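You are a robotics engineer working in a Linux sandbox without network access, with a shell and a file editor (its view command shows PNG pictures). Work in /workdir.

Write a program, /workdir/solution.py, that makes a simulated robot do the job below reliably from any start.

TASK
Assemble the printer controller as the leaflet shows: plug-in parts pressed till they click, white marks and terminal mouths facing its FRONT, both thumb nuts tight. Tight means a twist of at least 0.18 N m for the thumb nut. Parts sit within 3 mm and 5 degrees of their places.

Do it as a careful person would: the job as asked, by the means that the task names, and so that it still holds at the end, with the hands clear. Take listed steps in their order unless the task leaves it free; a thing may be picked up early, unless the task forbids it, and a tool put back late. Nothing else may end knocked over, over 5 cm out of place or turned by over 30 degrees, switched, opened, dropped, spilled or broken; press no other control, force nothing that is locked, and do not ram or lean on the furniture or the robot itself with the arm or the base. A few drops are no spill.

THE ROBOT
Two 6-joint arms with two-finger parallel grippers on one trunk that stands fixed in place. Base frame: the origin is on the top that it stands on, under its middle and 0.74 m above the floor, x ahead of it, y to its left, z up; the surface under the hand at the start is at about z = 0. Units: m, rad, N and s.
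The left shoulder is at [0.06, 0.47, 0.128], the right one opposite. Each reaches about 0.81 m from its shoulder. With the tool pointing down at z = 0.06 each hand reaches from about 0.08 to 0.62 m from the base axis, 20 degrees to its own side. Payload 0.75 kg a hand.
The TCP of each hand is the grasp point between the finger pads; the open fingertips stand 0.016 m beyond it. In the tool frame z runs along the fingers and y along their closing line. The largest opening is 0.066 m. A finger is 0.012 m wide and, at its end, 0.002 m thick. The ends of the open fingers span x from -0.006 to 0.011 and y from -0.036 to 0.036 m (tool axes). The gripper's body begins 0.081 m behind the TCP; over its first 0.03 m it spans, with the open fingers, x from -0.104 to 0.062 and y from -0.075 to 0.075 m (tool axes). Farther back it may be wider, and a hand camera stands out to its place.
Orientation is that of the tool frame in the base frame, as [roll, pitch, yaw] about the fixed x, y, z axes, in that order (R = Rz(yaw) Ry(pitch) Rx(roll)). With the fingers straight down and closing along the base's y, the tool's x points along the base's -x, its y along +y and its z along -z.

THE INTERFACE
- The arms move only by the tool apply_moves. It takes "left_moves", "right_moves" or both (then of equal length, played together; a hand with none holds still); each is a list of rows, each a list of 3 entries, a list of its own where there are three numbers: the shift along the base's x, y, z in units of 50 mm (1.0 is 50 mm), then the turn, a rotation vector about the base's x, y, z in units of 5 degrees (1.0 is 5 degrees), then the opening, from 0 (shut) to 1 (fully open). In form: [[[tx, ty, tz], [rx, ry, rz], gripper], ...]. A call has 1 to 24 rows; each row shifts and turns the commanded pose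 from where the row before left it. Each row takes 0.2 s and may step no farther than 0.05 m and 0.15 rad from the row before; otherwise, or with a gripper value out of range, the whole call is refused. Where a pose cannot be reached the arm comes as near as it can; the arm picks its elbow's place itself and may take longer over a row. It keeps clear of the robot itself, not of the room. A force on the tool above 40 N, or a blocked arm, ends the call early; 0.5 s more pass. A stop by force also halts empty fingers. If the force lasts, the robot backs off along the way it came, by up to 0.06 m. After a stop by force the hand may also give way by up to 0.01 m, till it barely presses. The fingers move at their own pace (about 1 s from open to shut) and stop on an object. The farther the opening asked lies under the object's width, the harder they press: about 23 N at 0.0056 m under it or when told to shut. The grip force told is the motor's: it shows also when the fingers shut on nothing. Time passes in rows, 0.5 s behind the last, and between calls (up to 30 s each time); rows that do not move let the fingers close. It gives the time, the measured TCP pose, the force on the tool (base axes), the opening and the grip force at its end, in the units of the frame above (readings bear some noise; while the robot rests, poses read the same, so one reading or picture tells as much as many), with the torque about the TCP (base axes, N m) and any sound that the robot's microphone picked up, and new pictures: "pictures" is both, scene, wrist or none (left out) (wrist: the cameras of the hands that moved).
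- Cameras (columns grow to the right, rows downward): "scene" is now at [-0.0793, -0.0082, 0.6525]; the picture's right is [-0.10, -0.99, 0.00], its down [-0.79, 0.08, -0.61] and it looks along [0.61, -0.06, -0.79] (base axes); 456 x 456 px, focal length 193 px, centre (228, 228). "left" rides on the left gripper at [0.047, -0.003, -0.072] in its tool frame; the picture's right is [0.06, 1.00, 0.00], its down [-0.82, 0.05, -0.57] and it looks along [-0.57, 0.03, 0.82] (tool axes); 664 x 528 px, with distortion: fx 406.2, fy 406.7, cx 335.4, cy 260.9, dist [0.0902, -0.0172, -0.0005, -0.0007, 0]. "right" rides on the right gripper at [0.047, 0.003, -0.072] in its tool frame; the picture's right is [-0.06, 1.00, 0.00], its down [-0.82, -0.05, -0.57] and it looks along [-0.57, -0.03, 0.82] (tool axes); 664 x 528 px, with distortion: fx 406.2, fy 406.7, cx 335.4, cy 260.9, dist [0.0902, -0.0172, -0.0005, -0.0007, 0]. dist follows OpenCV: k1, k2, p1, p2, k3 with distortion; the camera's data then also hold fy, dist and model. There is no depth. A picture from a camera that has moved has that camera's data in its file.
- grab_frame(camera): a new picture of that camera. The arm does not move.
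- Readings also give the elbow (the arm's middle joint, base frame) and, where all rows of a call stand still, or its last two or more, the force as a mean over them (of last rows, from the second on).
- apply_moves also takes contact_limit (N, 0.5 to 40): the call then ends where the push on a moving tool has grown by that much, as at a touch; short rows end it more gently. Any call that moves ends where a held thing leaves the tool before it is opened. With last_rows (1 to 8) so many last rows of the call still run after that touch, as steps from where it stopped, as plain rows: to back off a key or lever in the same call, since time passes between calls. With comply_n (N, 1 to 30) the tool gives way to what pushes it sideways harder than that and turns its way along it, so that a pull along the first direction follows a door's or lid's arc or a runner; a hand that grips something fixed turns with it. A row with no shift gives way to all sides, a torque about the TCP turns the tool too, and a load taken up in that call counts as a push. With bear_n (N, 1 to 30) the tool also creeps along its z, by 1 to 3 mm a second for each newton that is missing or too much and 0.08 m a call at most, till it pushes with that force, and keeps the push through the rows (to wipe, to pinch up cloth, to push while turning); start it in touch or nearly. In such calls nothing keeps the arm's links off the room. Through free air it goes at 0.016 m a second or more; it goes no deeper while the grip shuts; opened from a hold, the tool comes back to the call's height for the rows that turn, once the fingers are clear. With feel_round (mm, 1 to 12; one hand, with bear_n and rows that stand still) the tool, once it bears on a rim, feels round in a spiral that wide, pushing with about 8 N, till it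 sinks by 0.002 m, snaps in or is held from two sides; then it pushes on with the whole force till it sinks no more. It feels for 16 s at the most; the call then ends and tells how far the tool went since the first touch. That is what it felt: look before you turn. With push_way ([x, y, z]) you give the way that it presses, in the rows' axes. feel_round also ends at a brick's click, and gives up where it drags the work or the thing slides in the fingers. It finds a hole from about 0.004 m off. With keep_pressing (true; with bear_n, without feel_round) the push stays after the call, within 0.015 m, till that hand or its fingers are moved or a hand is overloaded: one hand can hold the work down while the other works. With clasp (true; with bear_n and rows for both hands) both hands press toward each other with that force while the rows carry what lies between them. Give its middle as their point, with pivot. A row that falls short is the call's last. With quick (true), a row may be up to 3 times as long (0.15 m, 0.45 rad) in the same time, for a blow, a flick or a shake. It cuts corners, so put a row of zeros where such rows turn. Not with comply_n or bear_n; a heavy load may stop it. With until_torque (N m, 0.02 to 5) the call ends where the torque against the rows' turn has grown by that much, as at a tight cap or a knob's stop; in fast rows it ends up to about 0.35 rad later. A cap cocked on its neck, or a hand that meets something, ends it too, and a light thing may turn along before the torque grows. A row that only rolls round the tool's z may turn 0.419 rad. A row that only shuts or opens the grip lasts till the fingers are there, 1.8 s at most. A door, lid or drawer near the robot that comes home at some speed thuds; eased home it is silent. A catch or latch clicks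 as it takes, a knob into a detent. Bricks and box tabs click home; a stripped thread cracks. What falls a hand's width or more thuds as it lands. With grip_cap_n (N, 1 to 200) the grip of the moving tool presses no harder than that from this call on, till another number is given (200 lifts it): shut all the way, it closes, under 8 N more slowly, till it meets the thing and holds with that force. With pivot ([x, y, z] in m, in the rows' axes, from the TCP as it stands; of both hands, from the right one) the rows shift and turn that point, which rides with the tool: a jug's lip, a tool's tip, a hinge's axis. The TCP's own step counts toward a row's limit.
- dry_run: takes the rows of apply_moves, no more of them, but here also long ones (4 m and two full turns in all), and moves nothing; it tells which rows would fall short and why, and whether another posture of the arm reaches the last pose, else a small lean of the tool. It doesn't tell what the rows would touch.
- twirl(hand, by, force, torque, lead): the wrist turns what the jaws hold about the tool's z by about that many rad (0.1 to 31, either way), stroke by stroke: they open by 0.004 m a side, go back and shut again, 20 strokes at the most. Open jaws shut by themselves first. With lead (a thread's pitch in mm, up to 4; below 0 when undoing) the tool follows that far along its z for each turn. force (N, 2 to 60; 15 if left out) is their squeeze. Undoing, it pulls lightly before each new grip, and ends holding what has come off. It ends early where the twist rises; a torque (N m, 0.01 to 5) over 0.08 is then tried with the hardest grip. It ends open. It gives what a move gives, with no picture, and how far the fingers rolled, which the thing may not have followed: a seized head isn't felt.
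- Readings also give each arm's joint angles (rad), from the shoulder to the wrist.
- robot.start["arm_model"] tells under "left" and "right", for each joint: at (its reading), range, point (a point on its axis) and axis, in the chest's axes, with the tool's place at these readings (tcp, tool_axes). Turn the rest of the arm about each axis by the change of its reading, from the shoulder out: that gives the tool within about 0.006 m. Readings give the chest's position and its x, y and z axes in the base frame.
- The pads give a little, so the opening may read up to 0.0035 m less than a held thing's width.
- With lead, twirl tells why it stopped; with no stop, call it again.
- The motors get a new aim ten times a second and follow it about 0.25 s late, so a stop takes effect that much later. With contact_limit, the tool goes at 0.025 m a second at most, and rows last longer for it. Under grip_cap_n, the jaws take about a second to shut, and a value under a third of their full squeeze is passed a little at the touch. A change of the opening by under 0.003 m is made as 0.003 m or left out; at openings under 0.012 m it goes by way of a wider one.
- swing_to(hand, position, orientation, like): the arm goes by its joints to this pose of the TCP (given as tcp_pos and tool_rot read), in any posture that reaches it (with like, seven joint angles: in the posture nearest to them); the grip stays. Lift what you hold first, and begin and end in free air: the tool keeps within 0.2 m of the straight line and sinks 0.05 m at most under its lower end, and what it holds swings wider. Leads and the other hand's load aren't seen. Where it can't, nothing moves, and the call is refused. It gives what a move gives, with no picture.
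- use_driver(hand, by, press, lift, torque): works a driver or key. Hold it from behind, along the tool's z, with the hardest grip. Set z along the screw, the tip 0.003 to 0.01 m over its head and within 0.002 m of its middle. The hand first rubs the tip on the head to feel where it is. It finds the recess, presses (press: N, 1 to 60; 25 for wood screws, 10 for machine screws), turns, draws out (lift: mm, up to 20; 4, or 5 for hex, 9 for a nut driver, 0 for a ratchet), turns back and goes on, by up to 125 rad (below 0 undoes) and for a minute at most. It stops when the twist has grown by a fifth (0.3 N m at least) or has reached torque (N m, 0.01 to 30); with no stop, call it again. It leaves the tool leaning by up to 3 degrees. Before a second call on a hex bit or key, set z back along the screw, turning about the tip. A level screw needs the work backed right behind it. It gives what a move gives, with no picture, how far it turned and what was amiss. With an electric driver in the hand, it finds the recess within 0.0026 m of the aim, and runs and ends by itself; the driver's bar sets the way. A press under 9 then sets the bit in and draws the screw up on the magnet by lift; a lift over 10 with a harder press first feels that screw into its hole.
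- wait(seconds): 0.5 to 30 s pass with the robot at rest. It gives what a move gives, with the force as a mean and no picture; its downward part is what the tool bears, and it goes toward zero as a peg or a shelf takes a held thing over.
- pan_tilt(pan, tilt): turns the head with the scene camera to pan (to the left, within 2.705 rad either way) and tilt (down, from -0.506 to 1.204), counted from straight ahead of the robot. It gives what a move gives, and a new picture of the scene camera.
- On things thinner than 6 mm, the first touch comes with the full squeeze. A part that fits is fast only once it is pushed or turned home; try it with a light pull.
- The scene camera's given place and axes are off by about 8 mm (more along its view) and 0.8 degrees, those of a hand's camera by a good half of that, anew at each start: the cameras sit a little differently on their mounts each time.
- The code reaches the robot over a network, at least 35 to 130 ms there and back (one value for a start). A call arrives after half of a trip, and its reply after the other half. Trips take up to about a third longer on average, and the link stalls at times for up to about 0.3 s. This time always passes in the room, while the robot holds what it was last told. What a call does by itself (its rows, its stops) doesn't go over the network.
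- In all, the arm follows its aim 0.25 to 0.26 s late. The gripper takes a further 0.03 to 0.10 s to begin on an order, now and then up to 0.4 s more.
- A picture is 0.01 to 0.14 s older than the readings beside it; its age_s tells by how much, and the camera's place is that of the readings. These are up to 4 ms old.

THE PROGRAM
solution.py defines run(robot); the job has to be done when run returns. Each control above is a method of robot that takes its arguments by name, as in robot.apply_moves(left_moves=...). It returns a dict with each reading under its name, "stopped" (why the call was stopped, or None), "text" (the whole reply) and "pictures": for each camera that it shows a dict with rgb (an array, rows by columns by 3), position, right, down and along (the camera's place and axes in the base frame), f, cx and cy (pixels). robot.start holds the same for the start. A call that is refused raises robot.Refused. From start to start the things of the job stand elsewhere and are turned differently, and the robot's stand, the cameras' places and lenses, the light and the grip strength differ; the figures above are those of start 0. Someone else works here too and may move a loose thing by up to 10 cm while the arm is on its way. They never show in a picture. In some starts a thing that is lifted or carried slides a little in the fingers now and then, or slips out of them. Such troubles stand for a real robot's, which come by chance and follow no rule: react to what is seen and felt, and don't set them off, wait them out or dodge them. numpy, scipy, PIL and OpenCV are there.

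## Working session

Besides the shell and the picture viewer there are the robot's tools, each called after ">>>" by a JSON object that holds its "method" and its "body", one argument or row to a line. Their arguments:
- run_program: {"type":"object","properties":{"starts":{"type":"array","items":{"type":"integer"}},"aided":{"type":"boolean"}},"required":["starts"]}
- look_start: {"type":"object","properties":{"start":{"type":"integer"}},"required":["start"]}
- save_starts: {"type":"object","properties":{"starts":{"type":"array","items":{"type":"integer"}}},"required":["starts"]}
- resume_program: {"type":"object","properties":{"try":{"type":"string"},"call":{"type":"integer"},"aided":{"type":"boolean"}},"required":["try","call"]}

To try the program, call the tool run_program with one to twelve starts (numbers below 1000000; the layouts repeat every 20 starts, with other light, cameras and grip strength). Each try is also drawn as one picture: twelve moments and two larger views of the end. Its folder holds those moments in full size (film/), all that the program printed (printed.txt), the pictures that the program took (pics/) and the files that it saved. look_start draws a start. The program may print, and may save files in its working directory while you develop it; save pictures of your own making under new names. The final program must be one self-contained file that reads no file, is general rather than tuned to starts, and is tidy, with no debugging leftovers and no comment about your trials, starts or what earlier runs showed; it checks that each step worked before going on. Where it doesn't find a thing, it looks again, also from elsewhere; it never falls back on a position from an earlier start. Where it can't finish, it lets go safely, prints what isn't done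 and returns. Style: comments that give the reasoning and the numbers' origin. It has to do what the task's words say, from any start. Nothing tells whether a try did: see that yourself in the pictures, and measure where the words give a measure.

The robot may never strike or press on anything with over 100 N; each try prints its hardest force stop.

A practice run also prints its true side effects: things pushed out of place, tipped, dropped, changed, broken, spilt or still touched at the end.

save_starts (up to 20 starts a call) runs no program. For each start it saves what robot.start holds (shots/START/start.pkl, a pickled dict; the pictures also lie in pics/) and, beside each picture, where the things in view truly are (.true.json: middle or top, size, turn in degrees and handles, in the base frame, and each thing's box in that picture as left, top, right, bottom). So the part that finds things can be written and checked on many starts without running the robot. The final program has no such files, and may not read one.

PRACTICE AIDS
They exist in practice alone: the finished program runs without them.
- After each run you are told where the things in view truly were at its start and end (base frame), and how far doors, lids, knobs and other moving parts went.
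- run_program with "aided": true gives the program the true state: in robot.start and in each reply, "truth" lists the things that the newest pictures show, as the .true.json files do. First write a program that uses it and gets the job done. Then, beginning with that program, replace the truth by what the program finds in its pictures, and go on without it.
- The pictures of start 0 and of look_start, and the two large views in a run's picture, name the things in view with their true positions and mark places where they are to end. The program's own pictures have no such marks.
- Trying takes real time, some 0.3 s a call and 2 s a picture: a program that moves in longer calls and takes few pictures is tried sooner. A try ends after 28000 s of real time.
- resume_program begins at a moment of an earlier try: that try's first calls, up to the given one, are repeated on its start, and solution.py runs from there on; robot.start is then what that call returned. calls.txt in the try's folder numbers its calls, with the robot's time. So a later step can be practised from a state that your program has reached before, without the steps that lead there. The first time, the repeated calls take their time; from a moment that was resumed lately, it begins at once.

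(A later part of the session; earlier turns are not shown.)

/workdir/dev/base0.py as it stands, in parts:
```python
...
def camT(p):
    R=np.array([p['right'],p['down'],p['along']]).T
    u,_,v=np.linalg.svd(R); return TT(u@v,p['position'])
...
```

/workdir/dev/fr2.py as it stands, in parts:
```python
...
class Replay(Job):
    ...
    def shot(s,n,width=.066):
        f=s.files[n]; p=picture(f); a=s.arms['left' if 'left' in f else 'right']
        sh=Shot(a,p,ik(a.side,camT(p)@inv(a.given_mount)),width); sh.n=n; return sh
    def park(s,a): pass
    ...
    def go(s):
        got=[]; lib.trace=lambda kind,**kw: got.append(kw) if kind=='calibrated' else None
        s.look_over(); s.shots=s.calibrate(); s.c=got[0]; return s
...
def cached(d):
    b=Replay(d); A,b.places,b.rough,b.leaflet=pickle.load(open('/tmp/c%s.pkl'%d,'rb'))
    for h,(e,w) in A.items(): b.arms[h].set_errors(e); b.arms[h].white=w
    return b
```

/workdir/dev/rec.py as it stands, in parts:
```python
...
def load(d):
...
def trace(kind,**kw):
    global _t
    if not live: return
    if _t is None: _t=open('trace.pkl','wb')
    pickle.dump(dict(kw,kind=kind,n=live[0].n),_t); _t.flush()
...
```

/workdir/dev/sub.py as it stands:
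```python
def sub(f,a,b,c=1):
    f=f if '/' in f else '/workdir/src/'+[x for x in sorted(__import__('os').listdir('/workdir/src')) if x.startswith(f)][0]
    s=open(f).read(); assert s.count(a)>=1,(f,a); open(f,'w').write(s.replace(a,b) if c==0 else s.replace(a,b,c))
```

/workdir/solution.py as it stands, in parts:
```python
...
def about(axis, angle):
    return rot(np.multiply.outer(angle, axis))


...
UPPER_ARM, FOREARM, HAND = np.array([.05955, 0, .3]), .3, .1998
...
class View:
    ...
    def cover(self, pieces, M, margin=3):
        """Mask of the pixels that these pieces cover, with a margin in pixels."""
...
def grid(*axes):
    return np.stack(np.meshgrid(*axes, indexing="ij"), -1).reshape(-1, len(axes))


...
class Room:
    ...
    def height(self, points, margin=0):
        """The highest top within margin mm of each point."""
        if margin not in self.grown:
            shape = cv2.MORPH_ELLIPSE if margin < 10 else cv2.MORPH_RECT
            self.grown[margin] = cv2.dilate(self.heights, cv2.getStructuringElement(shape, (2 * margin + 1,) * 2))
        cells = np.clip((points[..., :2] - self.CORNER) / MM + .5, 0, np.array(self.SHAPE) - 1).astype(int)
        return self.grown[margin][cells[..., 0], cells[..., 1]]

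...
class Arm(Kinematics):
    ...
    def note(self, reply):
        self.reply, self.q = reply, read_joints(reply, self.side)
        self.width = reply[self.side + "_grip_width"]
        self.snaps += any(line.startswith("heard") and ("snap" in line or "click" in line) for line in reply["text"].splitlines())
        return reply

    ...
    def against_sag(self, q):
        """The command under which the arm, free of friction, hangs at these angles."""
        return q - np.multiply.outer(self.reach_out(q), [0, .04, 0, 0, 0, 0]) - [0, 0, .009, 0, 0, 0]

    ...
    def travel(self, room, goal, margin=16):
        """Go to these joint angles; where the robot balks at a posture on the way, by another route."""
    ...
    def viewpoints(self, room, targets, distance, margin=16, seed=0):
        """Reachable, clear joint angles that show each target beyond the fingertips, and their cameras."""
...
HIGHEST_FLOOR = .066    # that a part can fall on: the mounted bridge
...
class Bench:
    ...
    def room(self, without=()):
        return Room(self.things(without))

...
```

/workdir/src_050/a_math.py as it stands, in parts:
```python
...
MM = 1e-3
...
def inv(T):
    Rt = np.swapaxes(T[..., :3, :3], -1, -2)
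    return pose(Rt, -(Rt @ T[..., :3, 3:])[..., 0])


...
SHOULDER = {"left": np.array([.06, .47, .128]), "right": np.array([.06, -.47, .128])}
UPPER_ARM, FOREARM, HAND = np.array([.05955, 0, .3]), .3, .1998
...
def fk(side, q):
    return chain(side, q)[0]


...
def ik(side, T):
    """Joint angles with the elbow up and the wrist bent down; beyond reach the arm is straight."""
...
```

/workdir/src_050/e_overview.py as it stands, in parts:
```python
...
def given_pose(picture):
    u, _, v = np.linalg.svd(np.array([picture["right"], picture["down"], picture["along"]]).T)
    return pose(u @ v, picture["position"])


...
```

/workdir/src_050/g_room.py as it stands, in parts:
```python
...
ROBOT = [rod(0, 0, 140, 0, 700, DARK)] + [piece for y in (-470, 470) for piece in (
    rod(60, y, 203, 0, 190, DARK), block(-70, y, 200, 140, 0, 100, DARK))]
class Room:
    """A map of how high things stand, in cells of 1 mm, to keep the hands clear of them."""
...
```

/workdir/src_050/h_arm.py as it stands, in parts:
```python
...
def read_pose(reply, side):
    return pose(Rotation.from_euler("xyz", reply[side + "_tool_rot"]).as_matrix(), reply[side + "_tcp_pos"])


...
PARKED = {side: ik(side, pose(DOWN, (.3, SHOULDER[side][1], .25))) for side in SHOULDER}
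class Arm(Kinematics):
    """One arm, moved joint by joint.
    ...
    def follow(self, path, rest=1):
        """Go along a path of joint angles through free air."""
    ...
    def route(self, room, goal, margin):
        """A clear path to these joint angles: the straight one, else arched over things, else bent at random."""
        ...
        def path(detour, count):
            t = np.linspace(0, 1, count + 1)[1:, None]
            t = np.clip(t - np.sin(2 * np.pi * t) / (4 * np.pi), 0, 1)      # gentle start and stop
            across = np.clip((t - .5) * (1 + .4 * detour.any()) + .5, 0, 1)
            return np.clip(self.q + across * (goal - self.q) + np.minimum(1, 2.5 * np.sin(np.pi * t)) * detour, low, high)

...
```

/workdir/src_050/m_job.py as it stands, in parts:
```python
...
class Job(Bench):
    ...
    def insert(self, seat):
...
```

View /workdir/runs/051_start604/film.png

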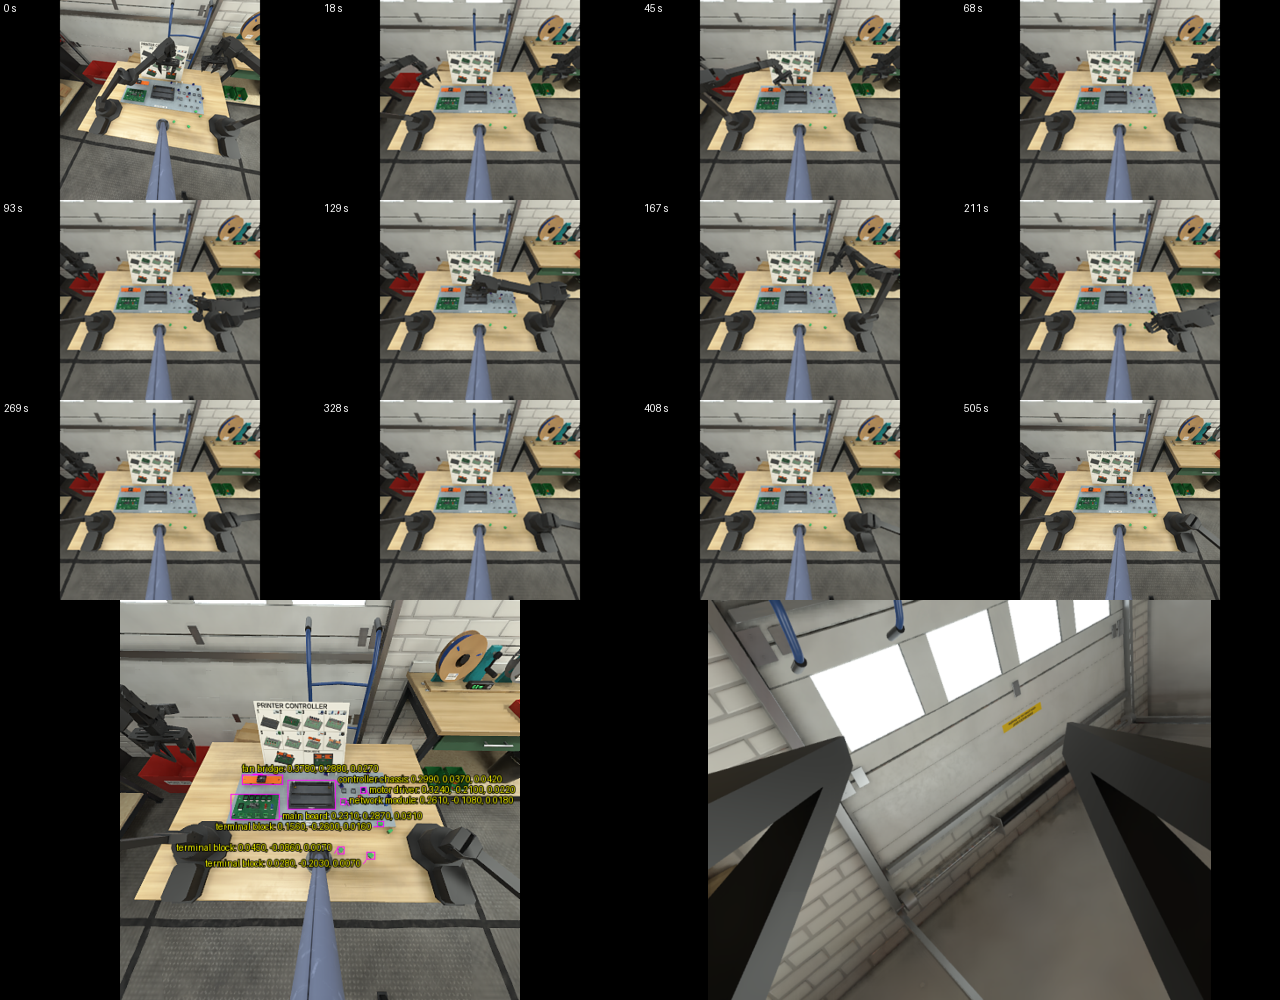

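```bash
cd /workdir; cmp solution.py dev/final_050.py && echo same; ls runs/051_start604/pics | grep png | sort -n | tail -8 | tr '\n' ' '; echo; sed -n 60,125p runs/051_start604/calls.txt | awk '{printf "%s:%s%s ", $1,$2,($4=="apply_moves"?"":$4)}'; echo; grep -v "#dev" src/h_arm.py | sed -n 1,330p
```

```text
same
110_right.png 112_right.png 117_right.png 120_right.png 122_right.png 124_right.png 126_right.png 129_right.png 
60:154.8 61:155.6 62:158.0 63:158.8 64:161.9 65:162.7 66:167.1 67:167.9 68:172.4 69:176.6 70:177.4 71:180.6 72:181.4 73:186.2 74:190.6 75:195.0 76:195.8 77:199.1 78:199.9 79:203.3 80:204.2 81:206.0 82:206.8 83:210.9 84:214.7 85:215.5 86:219.1 87:219.9 88:225.2 89:230.2 90:235.2 91:236.1 92:240.5 93:241.3 94:245.2 95:246.0 96:248.2 97:249.0 98:251.7 99:252.5 100:255.1 101:255.9 102:260.8 103:265.0 104:266.2 105:269.3 106:270.1 107:294.8 108:295.9 109:298.1 110:299.1 111:301.7 112:304.6 113:305.6 114:307.8 115:308.6 116:311.0 117:313.6 118:316.5 119:317.4 120:319.9 121:322.7 122:325.5 123:328.1 124:330.5 125:331.5 


# ------------------------------------------------------------------- arms

class Trouble(Exception):
    """A step did not work; it may be tried again."""


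class Balked(Trouble):
    """The robot would not go to a posture."""


class Hopeless(Exception):
    """A step did not work in any of the ways tried."""


def read_pose(reply, side):
    return pose(Rotation.from_euler("xyz", reply[side + "_tool_rot"]).as_matrix(), reply[side + "_tcp_pos"])


def read_joints(reply, side):
    """The joint angles that fit both the angles read (to 0.5 mrad) and the pose read (0.07 mm, 0.8 mrad)."""
    mirror = [-1, 1, 1, -1, 1, -1] if side == "left" else 1
    q, T = np.delete(reply[side + "_joint angles"], 2) * mirror, read_pose(reply, side)
    trust = np.repeat([.5 / .07, .5 / .8], 3)
    J, now = jacobian(side, q) * trust[:, None], fk(side, q)
    return q + np.linalg.solve(J.T @ J + np.eye(6), J.T @ (gap_between(T, now, now[:3, 3]) * trust))


def within_limits(q, spare):
    return ((q > Q_LOW + spare) & (q < Q_HIGH - spare)).all(-1)


PARKED = {side: ik(side, pose(DOWN, (.3, SHOULDER[side][1], .25))) for side in SHOULDER}


class Arm(Kinematics):
    """One arm, moved joint by joint.

    Each joint is a spring with friction: it stays where it is until its command
    leads it by more than its band. So the commands run one band ahead of the
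    wanted path, and slack tracks how far each command now leads its joint.
    """
    OPEN = .066
    STIFFNESS = .6      # N for each mm that the command lies below the hand
    LOW = .05           # a travelling hand stays above any small part, seen or not

    def __init__(self, robot, side):
        super().__init__(side, inv(read_pose(robot.start, side)) @ given_pose(robot.start["pictures"][side]))
        self.robot, self.slack, self.aimed = robot, np.zeros(6), None
        self.opening, self.load, self.snaps = self.OPEN, np.zeros((0, 3)), 0
        self.barred = np.full((1, 5), 9.)      # postures that the robot would not go to
        self.shyness = 2 * MM                  # extra room round its foot: the robot's command is not known more exactly
        self.note(robot.start)

    def note(self, reply):
        self.reply, self.q = reply, read_joints(reply, self.side)
        self.width = reply[self.side + "_grip_width"]
        self.snaps += any(line.startswith("heard") and ("snap" in line or "click" in line) for line in reply["text"].splitlines())
        return reply

    @property
    def tool(self):
        return self.tool_at(self.q)

    @property
    def twist(self):
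        """The torque against a clockwise roll of the tool, as seen from behind it."""
        return -read_pose(self.reply, self.side)[:3, 2] @ self.reply[self.side + "_ft_torque"]

    def from_barred(self, q):
        return norm(q[..., None, :5] - self.barred).min(-1)

    def usable(self, q, spare=0.):
        return within_limits(q, spare) & (self.from_barred(q) > .15)

    def skin(self):
        """Points on the hand and on what it holds, in the tool frame."""
        return np.vstack([hand_skin(max(self.width, self.opening)), self.load])

    def reach_out(self, q):
        return norm((fk(self.side, q)[..., :3, 3] - SHOULDER[self.side])[..., :2])

    def against_sag(self, q):
        """The command under which the arm, free of friction, hangs at these angles."""
        return q - np.multiply.outer(self.reach_out(q), [0, .04, 0, 0, 0, 0]) - [0, 0, .009, 0, 0, 0]

    def into_foot(self, q, points):
        """How far these points of the hand would reach into the room that the robot keeps round the arm's foot.

        By dry runs that is a square of 0.204 m, turned outward by 12 degrees, with its corners cut at 0.119 m from the axis.
        """
        points = app(fk(self.side, self.against_sag(q)), points) * [1, np.sign(SHOULDER[self.side][1]), 1]
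        out = (points - SHOULDER["left"]) @ about(Z, 12 * DEG)[:, :2]
        depth = np.minimum(.102 - abs(out).max(-1), .119 - norm(out)) + self.shyness
        return np.where(points[..., 2] < .085, depth, -1).max(-1)

    def shy_of_foot(self, aims):
        """These commands, moved outward as far as it takes for the robot to accept them."""
        tools, depth = fk(self.side, aims), self.into_foot(aims, hand_skin(max(self.width, self.opening))).clip(0)
        out = unit((tools[:, :3, 3] - SHOULDER[self.side]) * [1, 1, 0])
        return aims + (ik(self.side, shifted(tools, depth[:, None] * out)) - ik(self.side, tools))

    def send(self, aims, rest=0, **options):
        """Command these joint angles, one a row; rest rows stand still after them. Returns why it stopped, if it did.

        Rows are steps from the robot's last command. Its orientation is known
        exactly, as the sum of all rows: a roll about any other axis would wobble.
        """
        aims = self.shy_of_foot(np.array(aims))
        orders = self.against_sag(np.vstack([self.q + self.slack, aims]))
        T = fk(self.side, orders[0])
        if self.aimed is not None:
            orders += ik(self.side, pose(self.aimed, T[:3, 3] + HAND * (self.aimed[:, 2] - T[:3, 2]))) - orders[0]
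        poses = [fk(self.side, orders[0])]
        for T in fk(self.side, orders[1:]):
            gap = gap_between(T, poses[-1], poses[-1][:3, 3])
            only_roll = norm(gap[:3]) < 1e-6 and angle(T[:3, 2], poses[-1][:3, 2]) < 1e-6
            parts = int(max(norm(gap[:3]) / .048, norm(gap[3:]) / (.4 if only_roll else .145))) + 1
            poses += list(blend(poses[-1], T, np.arange(1, parts + 1) / parts))
        poses += poses[-1:] * rest
        rows = [[((B[:3, 3] - A[:3, 3]) / .05).tolist(), (rotvec(B[:3, :3] @ A[:3, :3].T) / (5 * DEG)).tolist(),
                 float(self.opening / self.OPEN)] for A, B in zip(poses, poses[1:])]
        for call in np.array_split(np.arange(len(rows)), (len(rows) - 1) // 24 + 1):
            reply = self.note(self.robot.apply_moves(**{self.side + "_moves": [rows[k] for k in call]}, **options))
            if reply["stopped"] or "out of reach" in reply["text"]:
                # The robot now commands the pose that it has got to, and the hand barely presses.
                self.aimed, self.slack = fk(self.side, self.q)[:3, :3], np.zeros(6)
                return reply["stopped"] or "out of reach"
        self.aimed, self.slack = poses[-1][:3, :3], aims[-1] - self.q
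        return None

    @property
    def band(self):
        """As measured with slow ramps; the shoulder's grows with the load on it."""
        return np.array([1.8, 20 * self.reach_out(self.q), 4.5, 1.2, 1.5, 2.5]) * .9e-3

    def follow(self, path, rest=1):
        """Go along a path of joint angles through free air."""
        aims, lead, before, last = [], self.slack, self.q, self.q
        for q in path:
            # Full lead is given to a joint that is to move by more than its jitter.
            moving = ramp(abs(q - last), .0004, .0016)
            lead = lead + moving * (np.sign(q - last) * self.band - lead)
            last = np.where(moving > 0, q, last)
            aims.append(q + lead)
        stop = self.send(aims, rest)
        if stop == "out of reach":
            refused = path[min(norm(path - self.q).argmin() + 1, len(path) - 1)]
            if self.into_foot(refused, hand_skin(self.width)) > -6 * MM and self.shyness < 7 * MM:
                self.shyness += 1.5 * MM
            else:
                self.barred = np.vstack([self.barred, refused[:5]])
            raise Balked(f"the {self.side} arm does not get there")
        if stop:
            raise Trouble(f"the {self.side} arm was stopped: {stop}")
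        # A joint that has just slid lies at the edge of its band, whatever was reckoned.
        slid = abs(self.q - before)
        self.slack += (lead - self.slack) * (.5 * ramp(slid, .001, .003) + .3 * ramp(slid, .01, .05))
        self.hang_free()

    def hang_free(self):
        """Note that the hand touches nothing: then no command can lead its joint by more than the band."""
        self.slack = np.clip(self.slack, -self.band, self.band)

    def line_to(self, T, pace=.012):
        """Joint angles along the straight way to a tool pose, pace m to a row and slowing at the end."""
        gap = gap_between(T, self.tool, self.tool[:3, 3])
        rows = int(max(norm(gap[:3]) / pace, norm(gap[3:]) / (8 * pace)) * 1.3) + 1
        return self.joints_for(blend(self.tool, T, np.sin(np.arange(1, rows + 1) / rows * np.pi / 2)))

    def slide_to(self, T, pace=.012, rest=1):
        self.follow(self.line_to(T, pace), rest)

    def settle(self, T, point=.012 * Z, side=.8 * MM, up=1.2 * MM, tries=8):
        """Correct the joints until a point of the tool is where T has it, within so much sideways and up or down."""
        trust = .003 / np.array([.1 * MM, .1 * MM, .4 * MM, .005, .005, .005])
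        owed = np.zeros(6)      # asked of the joints, but not done
        for _ in range(tries):
            gap = gap_between(T, self.tool, app(self.tool, point))
            if norm(gap[:2]) < side and abs(gap[2]) < up and norm(gap[3:]) < DEG:
                return
            J = jacobian(self.side, self.q + self.errors[:6], point)
            # Friction accounts for 8 mm at most, upward for thrice that. Beyond it the hand leans on something.
            lead = J[:3] @ owed
            if norm(lead / [1, 1, 3 if lead[2] > 0 else 1]) > .008:
                return self.relax()
            J = J * trust[:, None]
            goal = self.q + .6 * np.linalg.solve(J.T @ J + np.eye(6), J.T @ (gap * trust))
            self.follow(goal[None])
            owed += goal - self.q

    def bear(self, force, rows=5, to=None, **options):
        """Press straight down with this force, if need be while moving to another tool pose; whether that was stopped."""
        step = 0 if to is None else self.joints_for(to) - self.q
        stop = self.send([self.q + self.slack + step] * rows, bear_n=force, push_way=[0, 0, -1], **options)
        if not stop:
            self.slack = self.lead_down(force)
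        return stop

    def relax(self):
        """Cease to press, sideways too, lest the hand spring aside when it comes free.

        Bearing and feeling shift the robot's command unseen. A stop, here at the least touch, puts it back on the hand.
        """
        if not self.reply.get("stopped"):
            down = self.joints_for(shifted(self.tool, -2 * MM * Z)) - self.q
            self.send(self.q + self.slack + np.arange(1, 5)[:, None] * down, contact_limit=.5)

    def lead_down(self, force):
        """By how much the commands lead the joints when the hand presses down with this force."""
        down = self.joints_for(shifted(self.tool, -MM * Z)) - self.q
        return np.clip(down / .0005, -1, 1) * self.band + down * force / self.STIFFNESS

    def push(self, force):
        """Press down lightly; unlike with bear, the command stays known."""
        self.send([self.q + self.lead_down(force)], 1)

    def roll(self, by, pace=.35, **options):
        """Turn the last joint alone, pace rad to a row; whether that was stopped."""
        turns = np.linspace(0, by, int(abs(by) / pace) + 2)[1:]
        return self.send(self.q + self.slack + turns[:, None] * np.eye(6)[5], 1, **options)

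    def park(self, room):
        """Go out of the way; a swing on the spot then makes the robot's command known exactly."""
        self.travel(room, PARKED[self.side])
        T = fk(self.side, self.against_sag(PARKED[self.side]))
        self.note(self.robot.swing_to(hand=self.side, position=T[:3, 3].tolist(), like=list(self.reply[self.side + "_joint angles"]),
                                      orientation=Rotation.from_matrix(T[:3, :3]).as_euler("xyz").tolist()))
        self.aimed, self.slack = T[:3, :3], PARKED[self.side] - self.q
        self.hang_free()

    @property
    def parked(self):
        return abs(self.q - PARKED[self.side]).max() < .1

    def withdraw(self, room):
        """Rise till the hand, were it open, and its load have room all round."""
        tools = shifted(self.tool, np.arange(0, .12, .008)[:, None] * Z)
        tools = tools[:1 + np.cumprod(within_limits(self.joints_for(tools[1:]), -.25)).sum()]
        points = app(tools, np.vstack([hand_skin(self.OPEN), self.skin()]))
        enough = room.clear(points, 8, 10) & (points[..., 2].min(1) > self.LOW)
        if not enough[0] and len(tools) > 1:
            top = tools[enough.argmax() or -1]
            try:
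                self.slide_to(top, .008)
            except Balked:      # the middle of the arm's half of the table lies away from all its limits
                aside = unit(([.3, SHOULDER[self.side][1] / 2, 0] - top[:3, 3]) * [1, 1, 0])
                self.slide_to(shifted(top, (top - self.tool)[2, 3] * aside), .008)

    def set_opening(self, opening):
        self.opening = min(opening, self.OPEN)
        self.send([self.q + self.slack])

    def look(self):
        self.send([self.q + self.slack], pictures="wrist")
        return Shot(self, self.reply["pictures"][self.side], self.q, self.width)

    def route(self, room, goal, margin):
        """A clear path to these joint angles: the straight one, else arched over things, else bent at random."""
        skin, rng = self.skin(), np.random.default_rng(0)
        ends = self.tool_at(np.array([self.q, goal]))
        low, high = (pick([self.q, goal, limit], 0) for pick, limit in ((np.min, Q_LOW), (np.max, Q_HIGH)))
        arch = np.array([0, -1, 0, 0, 1, 0])
        detours = [size * arch for size in (0, .08, .16, .25, .4)] + [
            size * (rng.normal(size=6) * [.6, .5, .7, .3, .5, 1] + .5 * arch) for size in np.linspace(.2, 1, 150)]

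        def path(detour, count):
            t = np.linspace(0, 1, count + 1)[1:, None]
            t = np.clip(t - np.sin(2 * np.pi * t) / (4 * np.pi), 0, 1)      # gentle start and stop
            across = np.clip((t - .5) * (1 + .4 * detour.any()) + .5, 0, 1)
            return np.clip(self.q + across * (goal - self.q) + np.minimum(1, 2.5 * np.sin(np.pi * t)) * detour, low, high)

        for detour in detours:
            way = np.vstack([ends[:1], self.tool_at(path(detour, 24))])
            turn = norm(rotvec(way[1:, :3, :3] @ inv(way[:-1])[:, :3, :3])).sum()
            rows = int(max(norm(np.diff(way[:, :3, 3], axis=0)).sum() / .03, turn / .11)) + 3
            if self.from_barred(path(detour, 3 * rows)).min() < min(.15, .95 * self.from_barred(self.q)):
                continue
            tools = self.tool_at(path(detour, 3 * rows))
            # Close to either end the hand may be as near to things as it is there.
            points, away = app(tools, skin), norm(tools[:, None, :3, 3] - ends[:, :3, 3])
            floor = np.minimum(self.LOW, (app(ends, skin)[..., 2].min(1) + away / 2 - .002).min(1))
            allowed = np.clip(2 ** np.floor(np.log2(away.min(1) / MM / 2 + 1)), 1, margin).astype(int)
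            if (points[..., 2].min(1) > floor).all() and all(
                    room.clear(points[allowed == m], m, m - .7).all() for m in np.unique(allowed)[::-1].tolist()):
                return path(detour, rows)
        return self.route(room, goal, margin // 2) if margin > 4 else None

    def travel(self, room, goal, margin=16):
        """Go to these joint angles; where the robot balks at a posture on the way, by another route."""
        for left in (2, 1, 0):
            path = self.route(room, goal, margin)
            if path is None:
                raise Trouble(f"no clear way for the {self.side} arm")
            try:
                return self.follow(path)
            except Balked:
                if not left or not self.usable(goal, -.1):
                    raise

    def look_from(self, room, postures, margin):
        """Pictures from these postures, the nearest first; those that cannot be got to are left out."""
        postures, shots = list(postures), []
        while postures:
            try:
                self.travel(room, postures.pop(self.effort(np.array(postures)).argmin()), margin)
                shots.append(self.look())
            except Trouble as trouble:
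                print(f"a look is left out: {trouble}")
        return shots

    def viewpoints(self, room, targets, distance, margin=16, seed=0):
        """Reachable, clear joint angles that show each target beyond the fingertips, and their cameras."""
        rng, n = np.random.default_rng(seed), len(targets)
        R = (about(Z, rng.uniform(-np.pi, np.pi, n)) @ about(X, rng.uniform(-20, 20, n) * DEG)
             @ about(Y, rng.uniform(-15, 35, n) * DEG) @ DOWN)
        ahead = app(self.mount, np.multiply.outer(distance, unit(np.array([0, -.25, 1]))))
        q = self.joints_for(pose(R, targets - (R @ ahead[..., None])[..., 0]))
        q = q[self.usable(q, .05)]
        points = app(self.tool_at(q), hand_skin(self.OPEN)[::3])
        q = q[room.clear(points, margin, 1.5 * margin) & (points[..., 2].min(1) > self.LOW)]
        return q, self.camera_at(q)

    def effort(self, q):
        return abs((q - self.q) * [1.5, 1.5, 1, .7, .7, .5]).max(-1)
```

>>> {"method": "save_starts", "body": {
  "starts": [604]
}}

```text
shots/604: start.pkl, pics/000_scene.true.json, pics/000_right.true.json, pics/000_left.true.json
```

```bash
cd /workdir/dev; sed -n '/^SHOULDER/,/^def jacobian/p' ../src/a_math.py; python w1.py 051_start604 right 100 16 1; cat > w8.py <<'EOF'
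from fr2 import *
import json
d='/workdir/runs/051_start604/pics/'
st=pickle.load(open('/workdir/shots/4/start.pkl','rb')); mount=inv(read_pose(st,'right'))@given_pose(st['pictures']['right'])
for f in sorted(glob.glob(d+'*right.json'),key=lambda f:int(os.path.basename(f).split('_')[0]))[-14:]:
    T=camT(json.load(open(f)))@inv(mount); q=ik('right',T); w=T[:3,3]-HAND*T[:3,2]-SHOULDER['right']
    print(os.path.basename(f),q,(T[:3,3]/MM).round(),'wrist',(w/MM).round())
EOF
python w8.py; sed -n 100,112p ../runs/051_start604/calls.txt
```

```text
SHOULDER = {"left": np.array([.06, .47, .128]), "right": np.array([.06, -.47, .128])}
UPPER_ARM, FOREARM, HAND = np.array([.05955, 0, .3]), .3, .1998
# The ranges are narrowed by 0.08 rad, and keep away from the straight elbow and the straight wrist.
Q_LOW = np.array([-2.97, -1.73, .7, -1.9, .3, -2.97])
Q_HIGH = np.array([2.97, 1.14, 3.02, 1.9, 2.12, 2.97])
DOWN = about(Y, np.pi)


def chain(side, q):
    """Tool pose, joint axes and a point on each axis."""
    R, axes = np.eye(3), []
    frames = []
    for j, axis in enumerate((Z, Y, Y, Z, Y, Z)):
        R = R @ about(axis, q[..., j])
        frames.append(R)
        axes.append(R @ axis)
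    elbow = SHOULDER[side] + frames[1] @ UPPER_ARM
    wrist = elbow + FOREARM * axes[3]
    points = np.broadcast_arrays(SHOULDER[side], SHOULDER[side], elbow, wrist, wrist, wrist)
    return pose(R, wrist + HAND * axes[5]), np.stack(axes, -2), np.stack(points, -2)


def fk(side, q):
    return chain(side, q)[0]


def jacobian(side, q, point=(0, 0, 0)):
092_right.json [ 0.92  0.36  1.42 -0.29  0.94 -2.15] [424. -72. 148.] wrist [277. 361. 196.]
094_right.json [ 1.22  0.66  0.84  0.23  1.51 -1.3 ] [208.  67. 157.] wrist [182. 498. 222.]
099_right.json [ 1.86 -0.09  2.01 -0.3   1.56 -1.02] [  45. -213.  149.] wrist [-89. 301. 201.]
102_right.json [ 1.97 -0.35  2.19 -0.19  1.38 -1.96] [   6. -247.  153.] wrist [-94. 224. 221.]
104_right.json [ 2.1  -0.2   2.09 -0.31  1.08 -2.87] [ -56. -166.  152.] wrist [-144.  245.  213.]
106_right.json [ 2.35 -0.31  2.27 -0.53  1.13 -2.26] [ -60. -219.  143.] wrist [-171.  172.  192.]
110_right.json [ 1.28 -0.21  2.1   0.2   1.05 -1.61] [ 119. -151.  148.] wrist [ 80. 270. 212.]
112_right.json [ 1.2  -0.26  2.17  0.2   1.45 -2.84] [ 104. -249.  143.] wrist [ 95. 245. 206.]
117_right.json [-0.1  -0.23  2.2   0.21  1.74  0.23] [ 224. -444.  153.] wrist [265. -26. 190.]
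120_right.json [ 0.48 -0.21  2.09  0.    1.37  2.44] [ 290. -348.  146.] wrist [249. 131. 216.]
122_right.json [1.01 0.29 1.52 0.69 1.14 1.95] [220.   0. 171.] wrist [232. 368. 199.]
124_right.json [1.16 0.53 1.13 0.58 1.37 1.72] [173.  56. 163.] wrist [202. 459. 202.]
126_right.json [1.21 0.72 0.77 0.47 1.69 2.49] [166.  59. 160.] wrist [193. 506. 211.]
129_right.json [1.21 0.69 0.8  0.02 1.21 2.45] [279. 112. 162.] wrist [192. 501. 215.]
100 255.1 s apply_moves
101 255.9 s apply_moves
102 260.8 s apply_moves
103 265.0 s apply_moves
104 266.2 s apply_moves
105 269.3 s apply_moves
106 270.1 s apply_moves
107 294.8 s apply_moves
108 295.9 s apply_moves
109 298.1 s apply_moves
110 299.1 s apply_moves
111 301.7 s apply_moves
112 304.6 s apply_moves
```

View /workdir/pics/a.png

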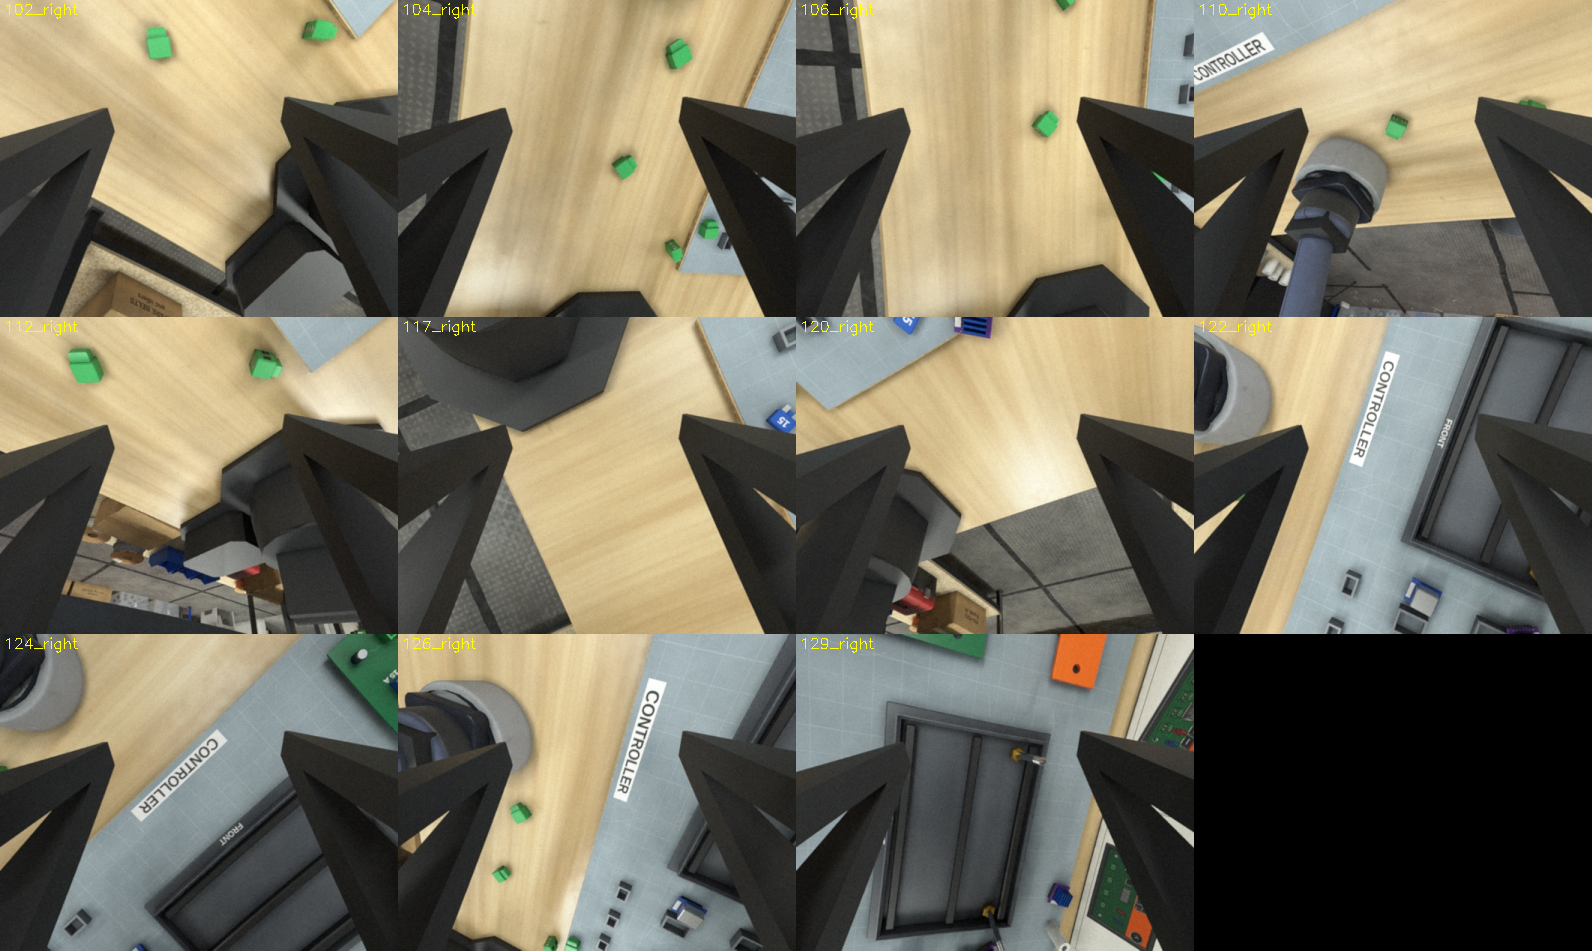

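```bash
cd /workdir/dev; cat mk.py; sed -n '/^def ik/,/^class\|^def [a-z]*(/p' ../src/a_math.py | head -30; cat > x14.py <<'EOF'
def run(robot):
    np.set_printoptions(precision=2,suppress=True,linewidth=200)
    r=robot.start; print(r['text'][:260].replace('\n',' | ')); print(r['right_joint angles'], r['right_tcp_pos'])
    r=robot.apply_moves(right_moves=[[[0,0,0],[0,0,0],1]],pictures='wrist'); robot.start.update(r)
    a=Arm(robot,'right'); room=Room([(ROBOT,np.eye(4))]); print('q',a.q,'ik',ik('right',fk('right',a.q)))
    for k in range(2):
        path=a.route(room,PARKED['right'],16); print('path',path[[0,1,2,len(path)//2]].tolist().__len__(),path[0],path[2])
        try: a.follow(path); print('ok'); break
        except Trouble as t: print(t,'|',a.reply['text'][:300].replace('\n',' | '),a.q)
    T=fk('right',PARKED['right'])
    try:
        r=robot.swing_to(hand='right',position=T[:3,3].tolist(),like=np.insert(PARKED['right'],2,0).tolist(),orientation=Rotation.from_matrix(T[:3,:3]).as_euler('xyz').tolist())
        print('swing',r['text'][:200].replace('\n',' | '),r['right_joint angles'])
    except robot.Refused as e: print('refused',e)
EOF
python mk.py x14.py
```

```text
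"mk.py [exp.py]: solution.py = src + recording (+ experiment);  mk.py final: without the dev lines"
import glob,sys
s=''.join(open(f).read() for f in sorted(glob.glob('/workdir/src/*.py')))
if sys.argv[1:]==['final']: s=''.join(l for l in s.splitlines(True) if not l.rstrip().endswith('#dev'))
else:
    s="import os,sys; os.environ['OMP_NUM_THREADS']=os.environ['OPENBLAS_NUM_THREADS']='1'; sys.path.insert(0,'/workdir/dev')\nimport rec as _rec\ntrace=_rec.trace\n"+s
    for f in sys.argv[1:]: s+='\n\n'+open('/workdir/dev/'+f).read()
    s+='\n\n_run=run\ndef run(robot): cv2.setNumThreads(1); _run(_rec.Rec(robot))\n'
open('/workdir/solution.py','w').write(s); compile(s,'s','exec'); print(len(s.splitlines()),'lines')
def ik(side, T):
    """Joint angles with the elbow up and the wrist bent down; beyond reach the arm is straight."""
    w = T[..., :3, 3] - HAND * T[..., :3, 2] - SHOULDER[side]
    upper, crank = norm(UPPER_ARM), np.arctan2(UPPER_ARM[0], UPPER_ARM[2])
    cos = (norm(w) ** 2 - upper ** 2 - FOREARM ** 2) / (2 * upper * FOREARM)
    bend = np.arccos(np.clip(cos, -1, 1))
    q1 = np.arctan2(w[..., 1], w[..., 0])
    lift = np.arctan2(norm(w[..., :2]), w[..., 2]) - np.arctan2(
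        FOREARM * np.sin(bend), upper + FOREARM * np.cos(bend))
    W = about(Y, -lift - bend) @ about(Z, -q1) @ T[..., :3, :3]
    return np.stack([q1, lift - crank, bend + crank, np.arctan2(W[..., 1, 2], W[..., 0, 2]),
                     np.arccos(np.clip(W[..., 2, 2], -1, 1)),
                     np.arctan2(W[..., 2, 1], -W[..., 2, 0])], -1)
2777 lines
```

>>> {"method": "resume_program", "body": {
  "try": "051_start604",
  "call": 106
}}

```text
start 604: the program ran to its end; ended at 280 s after 4 calls; force stops 0; side effects: none; picture: runs/053_start604/film.png
truly, at the start (base frame, m): controller chassis middle [0.299, 0.037, 0.042], turned -90.0 degrees; main board middle [0.231, 0.287, 0.031], turned -90.0 degrees; bridge pillar middle [0.432, -0.132, 0.026], turned -38.0 degrees; bridge pillar middle [0.427, -0.08, 0.026], turned 19.0 degrees; fan bridge middle [0.378, 0.288, 0.027], turned -90.0 degrees; motor driver middle [0.349, -0.105, 0.021], turned 116.0 degrees; motor driver middle [0.425, -0.033, 0.02], turned -15.0 degrees; motor driver middle [0.441, -0.249, 0.02], turned 105.0 degrees; motor driver middle [0.292, -0.328, 0.02], turned -126.0 degrees; network module middle [0.261, -0.108, 0.018], turned -93.0 degrees; terminal block middle [0.045, -0.086, 0.007], turned 46.0 degrees; terminal block middle [0.028, -0.203, 0.007], turned -42.0 degrees; terminal block middle [0.156, -0.26, 0.016], turned 11.0 degrees; thumb nut middle [0.393, -0.19, 0.017], turned 105.0 degrees; thumb nut middle [0.385, -0.291, 0.017], turned 85.0 degrees; controller kit board middle [0.294, 0.037, 0.01], turned -90.0 degrees
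truly, at the end (base frame, m): controller chassis middle [0.299, 0.037, 0.042], turned -90.0 degrees; main board middle [0.231, 0.287, 0.031], turned -90.0 degrees; bridge pillar middle [0.432, -0.132, 0.026], turned -38.0 degrees; bridge pillar middle [0.427, -0.08, 0.026], turned 19.0 degrees; fan bridge middle [0.378, 0.288, 0.027], turned -90.0 degrees; motor driver middle [0.349, -0.105, 0.021], turned 116.0 degrees; motor driver middle [0.425, -0.033, 0.02], turned -15.0 degrees; motor driver middle [0.324, -0.21, 0.022], turned -90.0 degrees; motor driver middle [0.441, -0.249, 0.02], turned 105.0 degrees; motor driver middle [0.292, -0.328, 0.02], turned -126.0 degrees; network module middle [0.261, -0.108, 0.018], turned -93.0 degrees; terminal block middle [0.045, -0.086, 0.007], turned 46.0 degrees; terminal block middle [0.028, -0.203, 0.007], turned -42.0 degrees; terminal block middle [0.156, -0.26, 0.016], turned 11.0 degrees; thumb nut middle [0.385, -0.291, 0.017], turned 85.0 degrees
clock: 270.1 | left_tcp_pos: [0.2997, 0.4701, 0.2515] | left_tool_rot: [3.138, 0.007, -3.14] | left_wrist_force: [-0.1, 0.3, 0.3] | left_ft_torque: [0.02, 0.01, -0.02] | left_grip_width: 0.066 | left_grasp_force: 0.2 | left_joint angles: [0.003, -0.396, 0.0, 1.888, -0.003, 
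[1.695, -1.595, 0.0, 1.953, 0.946, 1.48, 2.316] [-0.09, -0.5699, 0.4373]
q [ 1.7  -1.59  1.95  0.95  1.48  2.32] ik [-1.45 -0.53  1.95 -1.53  2.2  -2.2 ]
path 4 [ 1.66 -1.57  1.95  0.93  1.48  2.27] [ 1.58 -1.52  1.95  0.88  1.49  2.16]
the right arm does not get there | clock: 274.8 | left_tcp_pos: [0.2997, 0.4701, 0.2515] | left_tool_rot: [3.138, 0.007, -3.14] | left_wrist_force: [0.1, -0.2, -0.2] | left_ft_torque: [0.0, -0.03, 0.0] | left_grip_width: 0.066 | left_grasp_force: 0.0 | left_joint angles: [0.003, -0.396, 0.0, 1.888, -0.003, 1.642, 0.003] | left_elbow: [-0.001, 0.4701 [ 0.37 -1.06  1.93  0.86  1.83  0.97]
path 4 [ 0.35 -1.04  1.92  0.83  1.82  0.93] [ 0.32 -0.97  1.92  0.74  1.8   0.83]
the right arm does not get there | clock: 278.2 | left_tcp_pos: [0.2997, 0.4701, 0.2515] | left_tool_rot: [3.138, 0.007, -3.14] | left_wrist_force: [0.3, -0.2, -0.6] | left_ft_torque: [-0.01, 0.01, -0.04] | left_grip_width: 0.066 | left_grasp_force: 0.1 | left_joint angles: [0.003, -0.396, 0.0, 1.888, -0.003, 1.642, 0.003] | left_elbow: [-0.001, 0.4 [ 0.09 -1.53  1.89  1.12  1.35  0.6 ]
swing clock: 280.3 | left_tcp_pos: [0.2997, 0.4701, 0.2515] | left_tool_rot: [3.138, 0.007, -3.14] | left_wrist_force: [0.3, -0.8, -0.2] | left_ft_torque: [0.0, -0.03, 0.0] | left_grip_width: 0.066 | left_grasp_force:  [-0.002, -0.391, 0.0, 1.894, 0.005, 1.641, 0.003]
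```

```bash
cd /workdir/dev; cp final_050.py ../solution.py; cat > w9.py <<'EOF'
from fr2 import *
d='051_start604'
if os.path.exists('/tmp/c%s.pkl'%d): b=cached(d)
else:
    b=Replay(d).go(); pickle.dump(({h:(a.errors,a.white) for h,a in b.arms.items()},b.places,b.rough,b.leaflet),open('/tmp/c%s.pkl'%d,'wb'))
out=lambda q:(about(Y,q[...,1])@UPPER_ARM)[...,0]+FOREARM*np.sin(q[...,1]+q[...,2])
a=b.right; room=b.room(); lower,upper=b.USUAL; a.q=b.shot(129).q; Q=[]
points=grid(*(np.arange(x,y,.02) for x,y in zip(lower,upper)),[0]); points=points[room.height(points)<HIGHEST_FLOOR]; points[:,2]=room.height(points)+.008
for g in range(6): Q.append(a.viewpoints(room,np.random.default_rng(g).choice(points,1500),.23,32,g)[0])
Q=np.vstack(Q); print(len(Q),'wrist out',np.percentile(out(Q),[0,.5,2,10]),'q1',np.percentile(Q[:,0],[0,1,99,100]))
far=Q[Q[:,0]>1.6]; t=time.time(); res=[]
for q in far[::max(len(far)//60,1)]:
    p=a.route(room,q,32); res.append(out(p).min() if p is not None else 9)
    if res[-1]<.08 or p is None: print(q,round(res[-1],3),p is not None and p[out(p).argmin()])
print(np.sort(res)[:12],len(res),time.time()-t)
EOF
python w9.py
```

```text
3642 wrist out [0.16 0.19 0.21 0.25] q1 [-0.63 -0.27  2.22  2.61]
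[ 2.15 -0.25  2.14 -0.36  1.27 -0.78] -0.024 [ 2.04 -0.66  1.06 -0.52  1.52  0.15]
[ 2.31 -0.1   1.97 -0.18  1.59 -0.47] 0.018 [ 1.79 -0.97  1.85  0.32  2.06  0.1 ]
[ 2.12  0.24  1.56 -0.19  1.55 -2.58] -0.003 [ 1.94 -1.04  1.88  0.02  2.12 -1.81]
[ 2.11 -0.27  2.13  0.14  1.64  0.51] 0.049 [ 1.82 -0.87  1.79 -0.39  2.06 -0.45]
[ 2.04 -0.15  1.99 -0.13  1.3  -2.41] -0.011 [ 1.93 -0.56  0.9  -0.29  1.55 -1.48]
[ 2.08 -0.12  2.07  0.02  1.75 -0.62] 0.03 [ 1.97 -0.53  0.98 -0.14  2.    0.31]
[ 2.1  -0.19  2.08 -0.31  1.08 -2.87] 0.003 [ 1.59 -1.06  1.96  0.19  1.55 -2.31]
[ 2.07 -0.22  2.08 -0.06  1.23  1.96] -0.01 [ 1.56 -1.09  1.96  0.45  1.7   2.52]
[ 2.44 -0.21  2.16 -0.43  1.43 -1.71] 0.007 [ 1.92 -1.09  2.04  0.08  1.9  -1.14]
[ 2.09 -0.3   2.18 -0.33  1.07 -2.28] -0.041 [ 1.98 -0.71  1.09 -0.48  1.32 -1.34]
[ 2.1  -0.38  2.23 -0.08  1.13  2.28] 0.053 [ 1.79 -0.83  1.72 -0.2   0.7   1.81]
[ 2.08 -0.    1.93  0.02  1.77 -0.51] 0.048 [ 1.57 -0.88  1.81  0.52  2.12  0.05]
[ 2.35 -0.14  2.03  0.11  1.57  1.74] 0.015 [ 1.84 -1.01  1.92  0.61  2.04  2.3 ]
[ 2.18 -0.54  2.34 -0.21  1.15 -2.09] 0.071 [ 2.07 -0.95  2.14 -0.39  1.6  -1.45]
[ 1.95 -0.05  1.91 -0.13  1.45 -2.36] 0.025 [ 1.43 -0.93  1.8   0.37  1.93 -1.79]
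[ 2.21 -0.26  2.18 -0.07  1.52  1.54] 0.058 [ 1.92 -0.87  1.83 -0.6   1.94  0.57]
[ 2.21 -0.22  2.15 -0.19  1.41  1.54] 0.003 [ 1.7  -1.09  2.02  0.32  1.88  2.1 ]
[ 2.23  0.31  1.53 -0.3   1.79 -1.17] -0.175 [ 1.55 -0.75  0.71  0.19  2.12 -0.41]
[ 2.06 -0.34  2.16  0.04  1.28  2.9 ] 0.06 [ 1.75 -0.78  1.65 -0.07  0.85  2.44]
[ 2.15  0.01  1.87 -0.19  1.35  2.49] 0.046 [ 1.63 -0.85  1.74  0.31  1.82  2.97]
[ 1.79 -0.17  2.01  0.11  1.31 -1.92] -0.002 [ 1.28 -1.04  1.88  0.62  1.78 -1.35]
[ 2.28 -0.18  2.1   0.01  1.58 -1.96] -0.022 [ 1.96 -1.21  2.12 -0.39  1.83 -1.5 ]
[ 2.14 -0.14  2.06 -0.14  1.49  1.26] 0.017 [ 1.63 -1.01  1.94  0.36  1.96  1.83]
[ 2.05 -0.02  1.84 -0.09  1.41 -2.36] 0.027 [ 1.54 -0.89  1.72  0.42  1.88 -1.8 ]
[-0.18 -0.04 -0.02 -0.02 -0.01 -0.01 -0.   -0.    0.    0.    0.01  0.01] 65 34.78309392929077
```

```bash
cd /workdir/dev; cat > e.py <<'EOF'
from sub import sub
sub('h_arm','''

PARKED = {side''','''

def wrist_out(q):
    """How far the wrist stands out from the first joint's axis. Behind it lie postures that ik does not cover."""
    return (about(Y, q[..., 1]) @ UPPER_ARM)[..., 0] + FOREARM * np.sin(q[..., 1] + q[..., 2])


PARKED = {side''')
sub('h_arm','''                self.barred = np.vstack([self.barred, refused[:5]])
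''','''                self.barred = np.vstack([self.barred, refused[:5]])
            if wrist_out(self.q) < .02:     # no rows can be planned from here, but there is only air between it and the parking place
                self.swing_home()
''')
sub('h_arm','''    def park(self, room):
        """Go out of the way; a swing on the spot then makes the robot's command known exactly."""
        self.travel(room, PARKED[self.side])
        T = fk(self.side, self.against_sag(PARKED[self.side]))
        self.note(self.robot.swing_to(hand=self.side, position=T[:3, 3].tolist(), like=list(self.reply[self.side + "_joint angles"]),
''','''    def park(self, room):
        """Go out of the way; a swing on the spot then makes the robot's command known exactly."""
        self.travel(room, PARKED[self.side])
        self.swing_home()

    def swing_home(self):
        T, like = fk(self.side, self.against_sag(PARKED[self.side])), np.insert(PARKED[self.side], 2, 0)    # the robot counts seven joints
        self.note(self.robot.swing_to(hand=self.side, position=T[:3, 3].tolist(), like=like.tolist(),
''')
sub('h_arm','''        for detour in detours:
''','''        for detour in detours:
            if wrist_out(path(detour, 24)).min() < min(.06, wrist_out(np.array([self.q, goal])).min() - .01):
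                continue
''')
EOF
python e.py; python mk.py final; python lint.py | grep -v "unused local"; cat > w9.py <<'EOF'
from fr2 import *
b=cached('051_start604'); print(PARKED)
a=b.right; room=b.room(); lower,upper=b.USUAL; home=b.shot(int(sys.argv[1])).q; Q=[]
points=grid(*(np.arange(x,y,.02) for x,y in zip(lower,upper)),[0]); points=points[room.height(points)<HIGHEST_FLOOR]; points[:,2]=room.height(points)+.008
m=int(sys.argv[3])
for g in range(6): Q.append(a.viewpoints(room,np.random.default_rng(g).choice(points,1500),float(sys.argv[2]),m,g)[0])
Q=np.vstack(Q); far=Q[Q[:,0]>1.6]; t=time.time(); res=[]; used=[]; R=Arm.route
def route(s,room,goal,margin): used.append(margin); return R(s,room,goal,margin)
Arm.route=route
for k,q in enumerate(far[::max(len(far)//40,1)]):
    a.q,goal=(home,q) if k%2 else (q,home); p=a.route(room,goal,m); res.append(used[-1] if p is not None else 0)
print(np.unique(res,return_counts=True),time.time()-t)
EOF
(timeout 100 python w9.py 129 .23 32 > /tmp/o1 2>&1 & timeout 100 python w9.py 126 .14 16 > /tmp/o2 2>&1; wait); cat /tmp/o1 /tmp/o2; grep -n "mishaps =" ../src/*.py; awk '{ if (length($0)>m) m=length($0) } END {print m}' ../solution.py
```

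```text
2727 lines
{'left': array([ 0.  , -0.39,  1.89,  0.  ,  1.64,  0.  ]), 'right': array([ 0.  , -0.39,  1.89,  0.  ,  1.64,  0.  ])}
(array([16, 32]), array([ 3, 40])) 33.87402582168579
{'left': array([ 0.  , -0.39,  1.89,  0.  ,  1.64,  0.  ]), 'right': array([ 0.  , -0.39,  1.89,  0.  ,  1.64,  0.  ])}
(array([16]), array([22])) 8.366761207580566
../src/m_job.py:40:        self.mishaps = Trouble, robot.Refused, ValueError       # numpy's, where a search is left without candidates
141
```

```bash
cd /workdir/dev; diff final_050.py ../solution.py; cp ../solution.py final_054.py; cp -r ../src ../src_054; grep -c "#dev\|_rec\|trace(" ../solution.py
```

```text
936a937,941
> def wrist_out(q):
>     """How far the wrist stands out from the first joint's axis. Behind it lie postures that ik does not cover."""
>     return (about(Y, q[..., 1]) @ UPPER_ARM)[..., 0] + FOREARM * np.sin(q[..., 1] + q[..., 2])
> 
> 
1056a1062,1063
>             if wrist_out(self.q) < .02:     # no rows can be planned from here, but there is only air between it and the parking place
>                 self.swing_home()
1130,1131c1137,1141
<         T = fk(self.side, self.against_sag(PARKED[self.side]))
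<         self.note(self.robot.swing_to(hand=self.side, position=T[:3, 3].tolist(), like=list(self.reply[self.side + "_joint angles"]),
---
>         self.swing_home()
> 
>     def swing_home(self):
>         T, like = fk(self.side, self.against_sag(PARKED[self.side])), np.insert(PARKED[self.side], 2, 0)    # the robot counts seven joints
>         self.note(self.robot.swing_to(hand=self.side, position=T[:3, 3].tolist(), like=like.tolist(),
1177a1188,1189
>             if wrist_out(path(detour, 24)).min() < min(.06, wrist_out(np.array([self.q, goal])).min() - .01):
>                 continue
0
```

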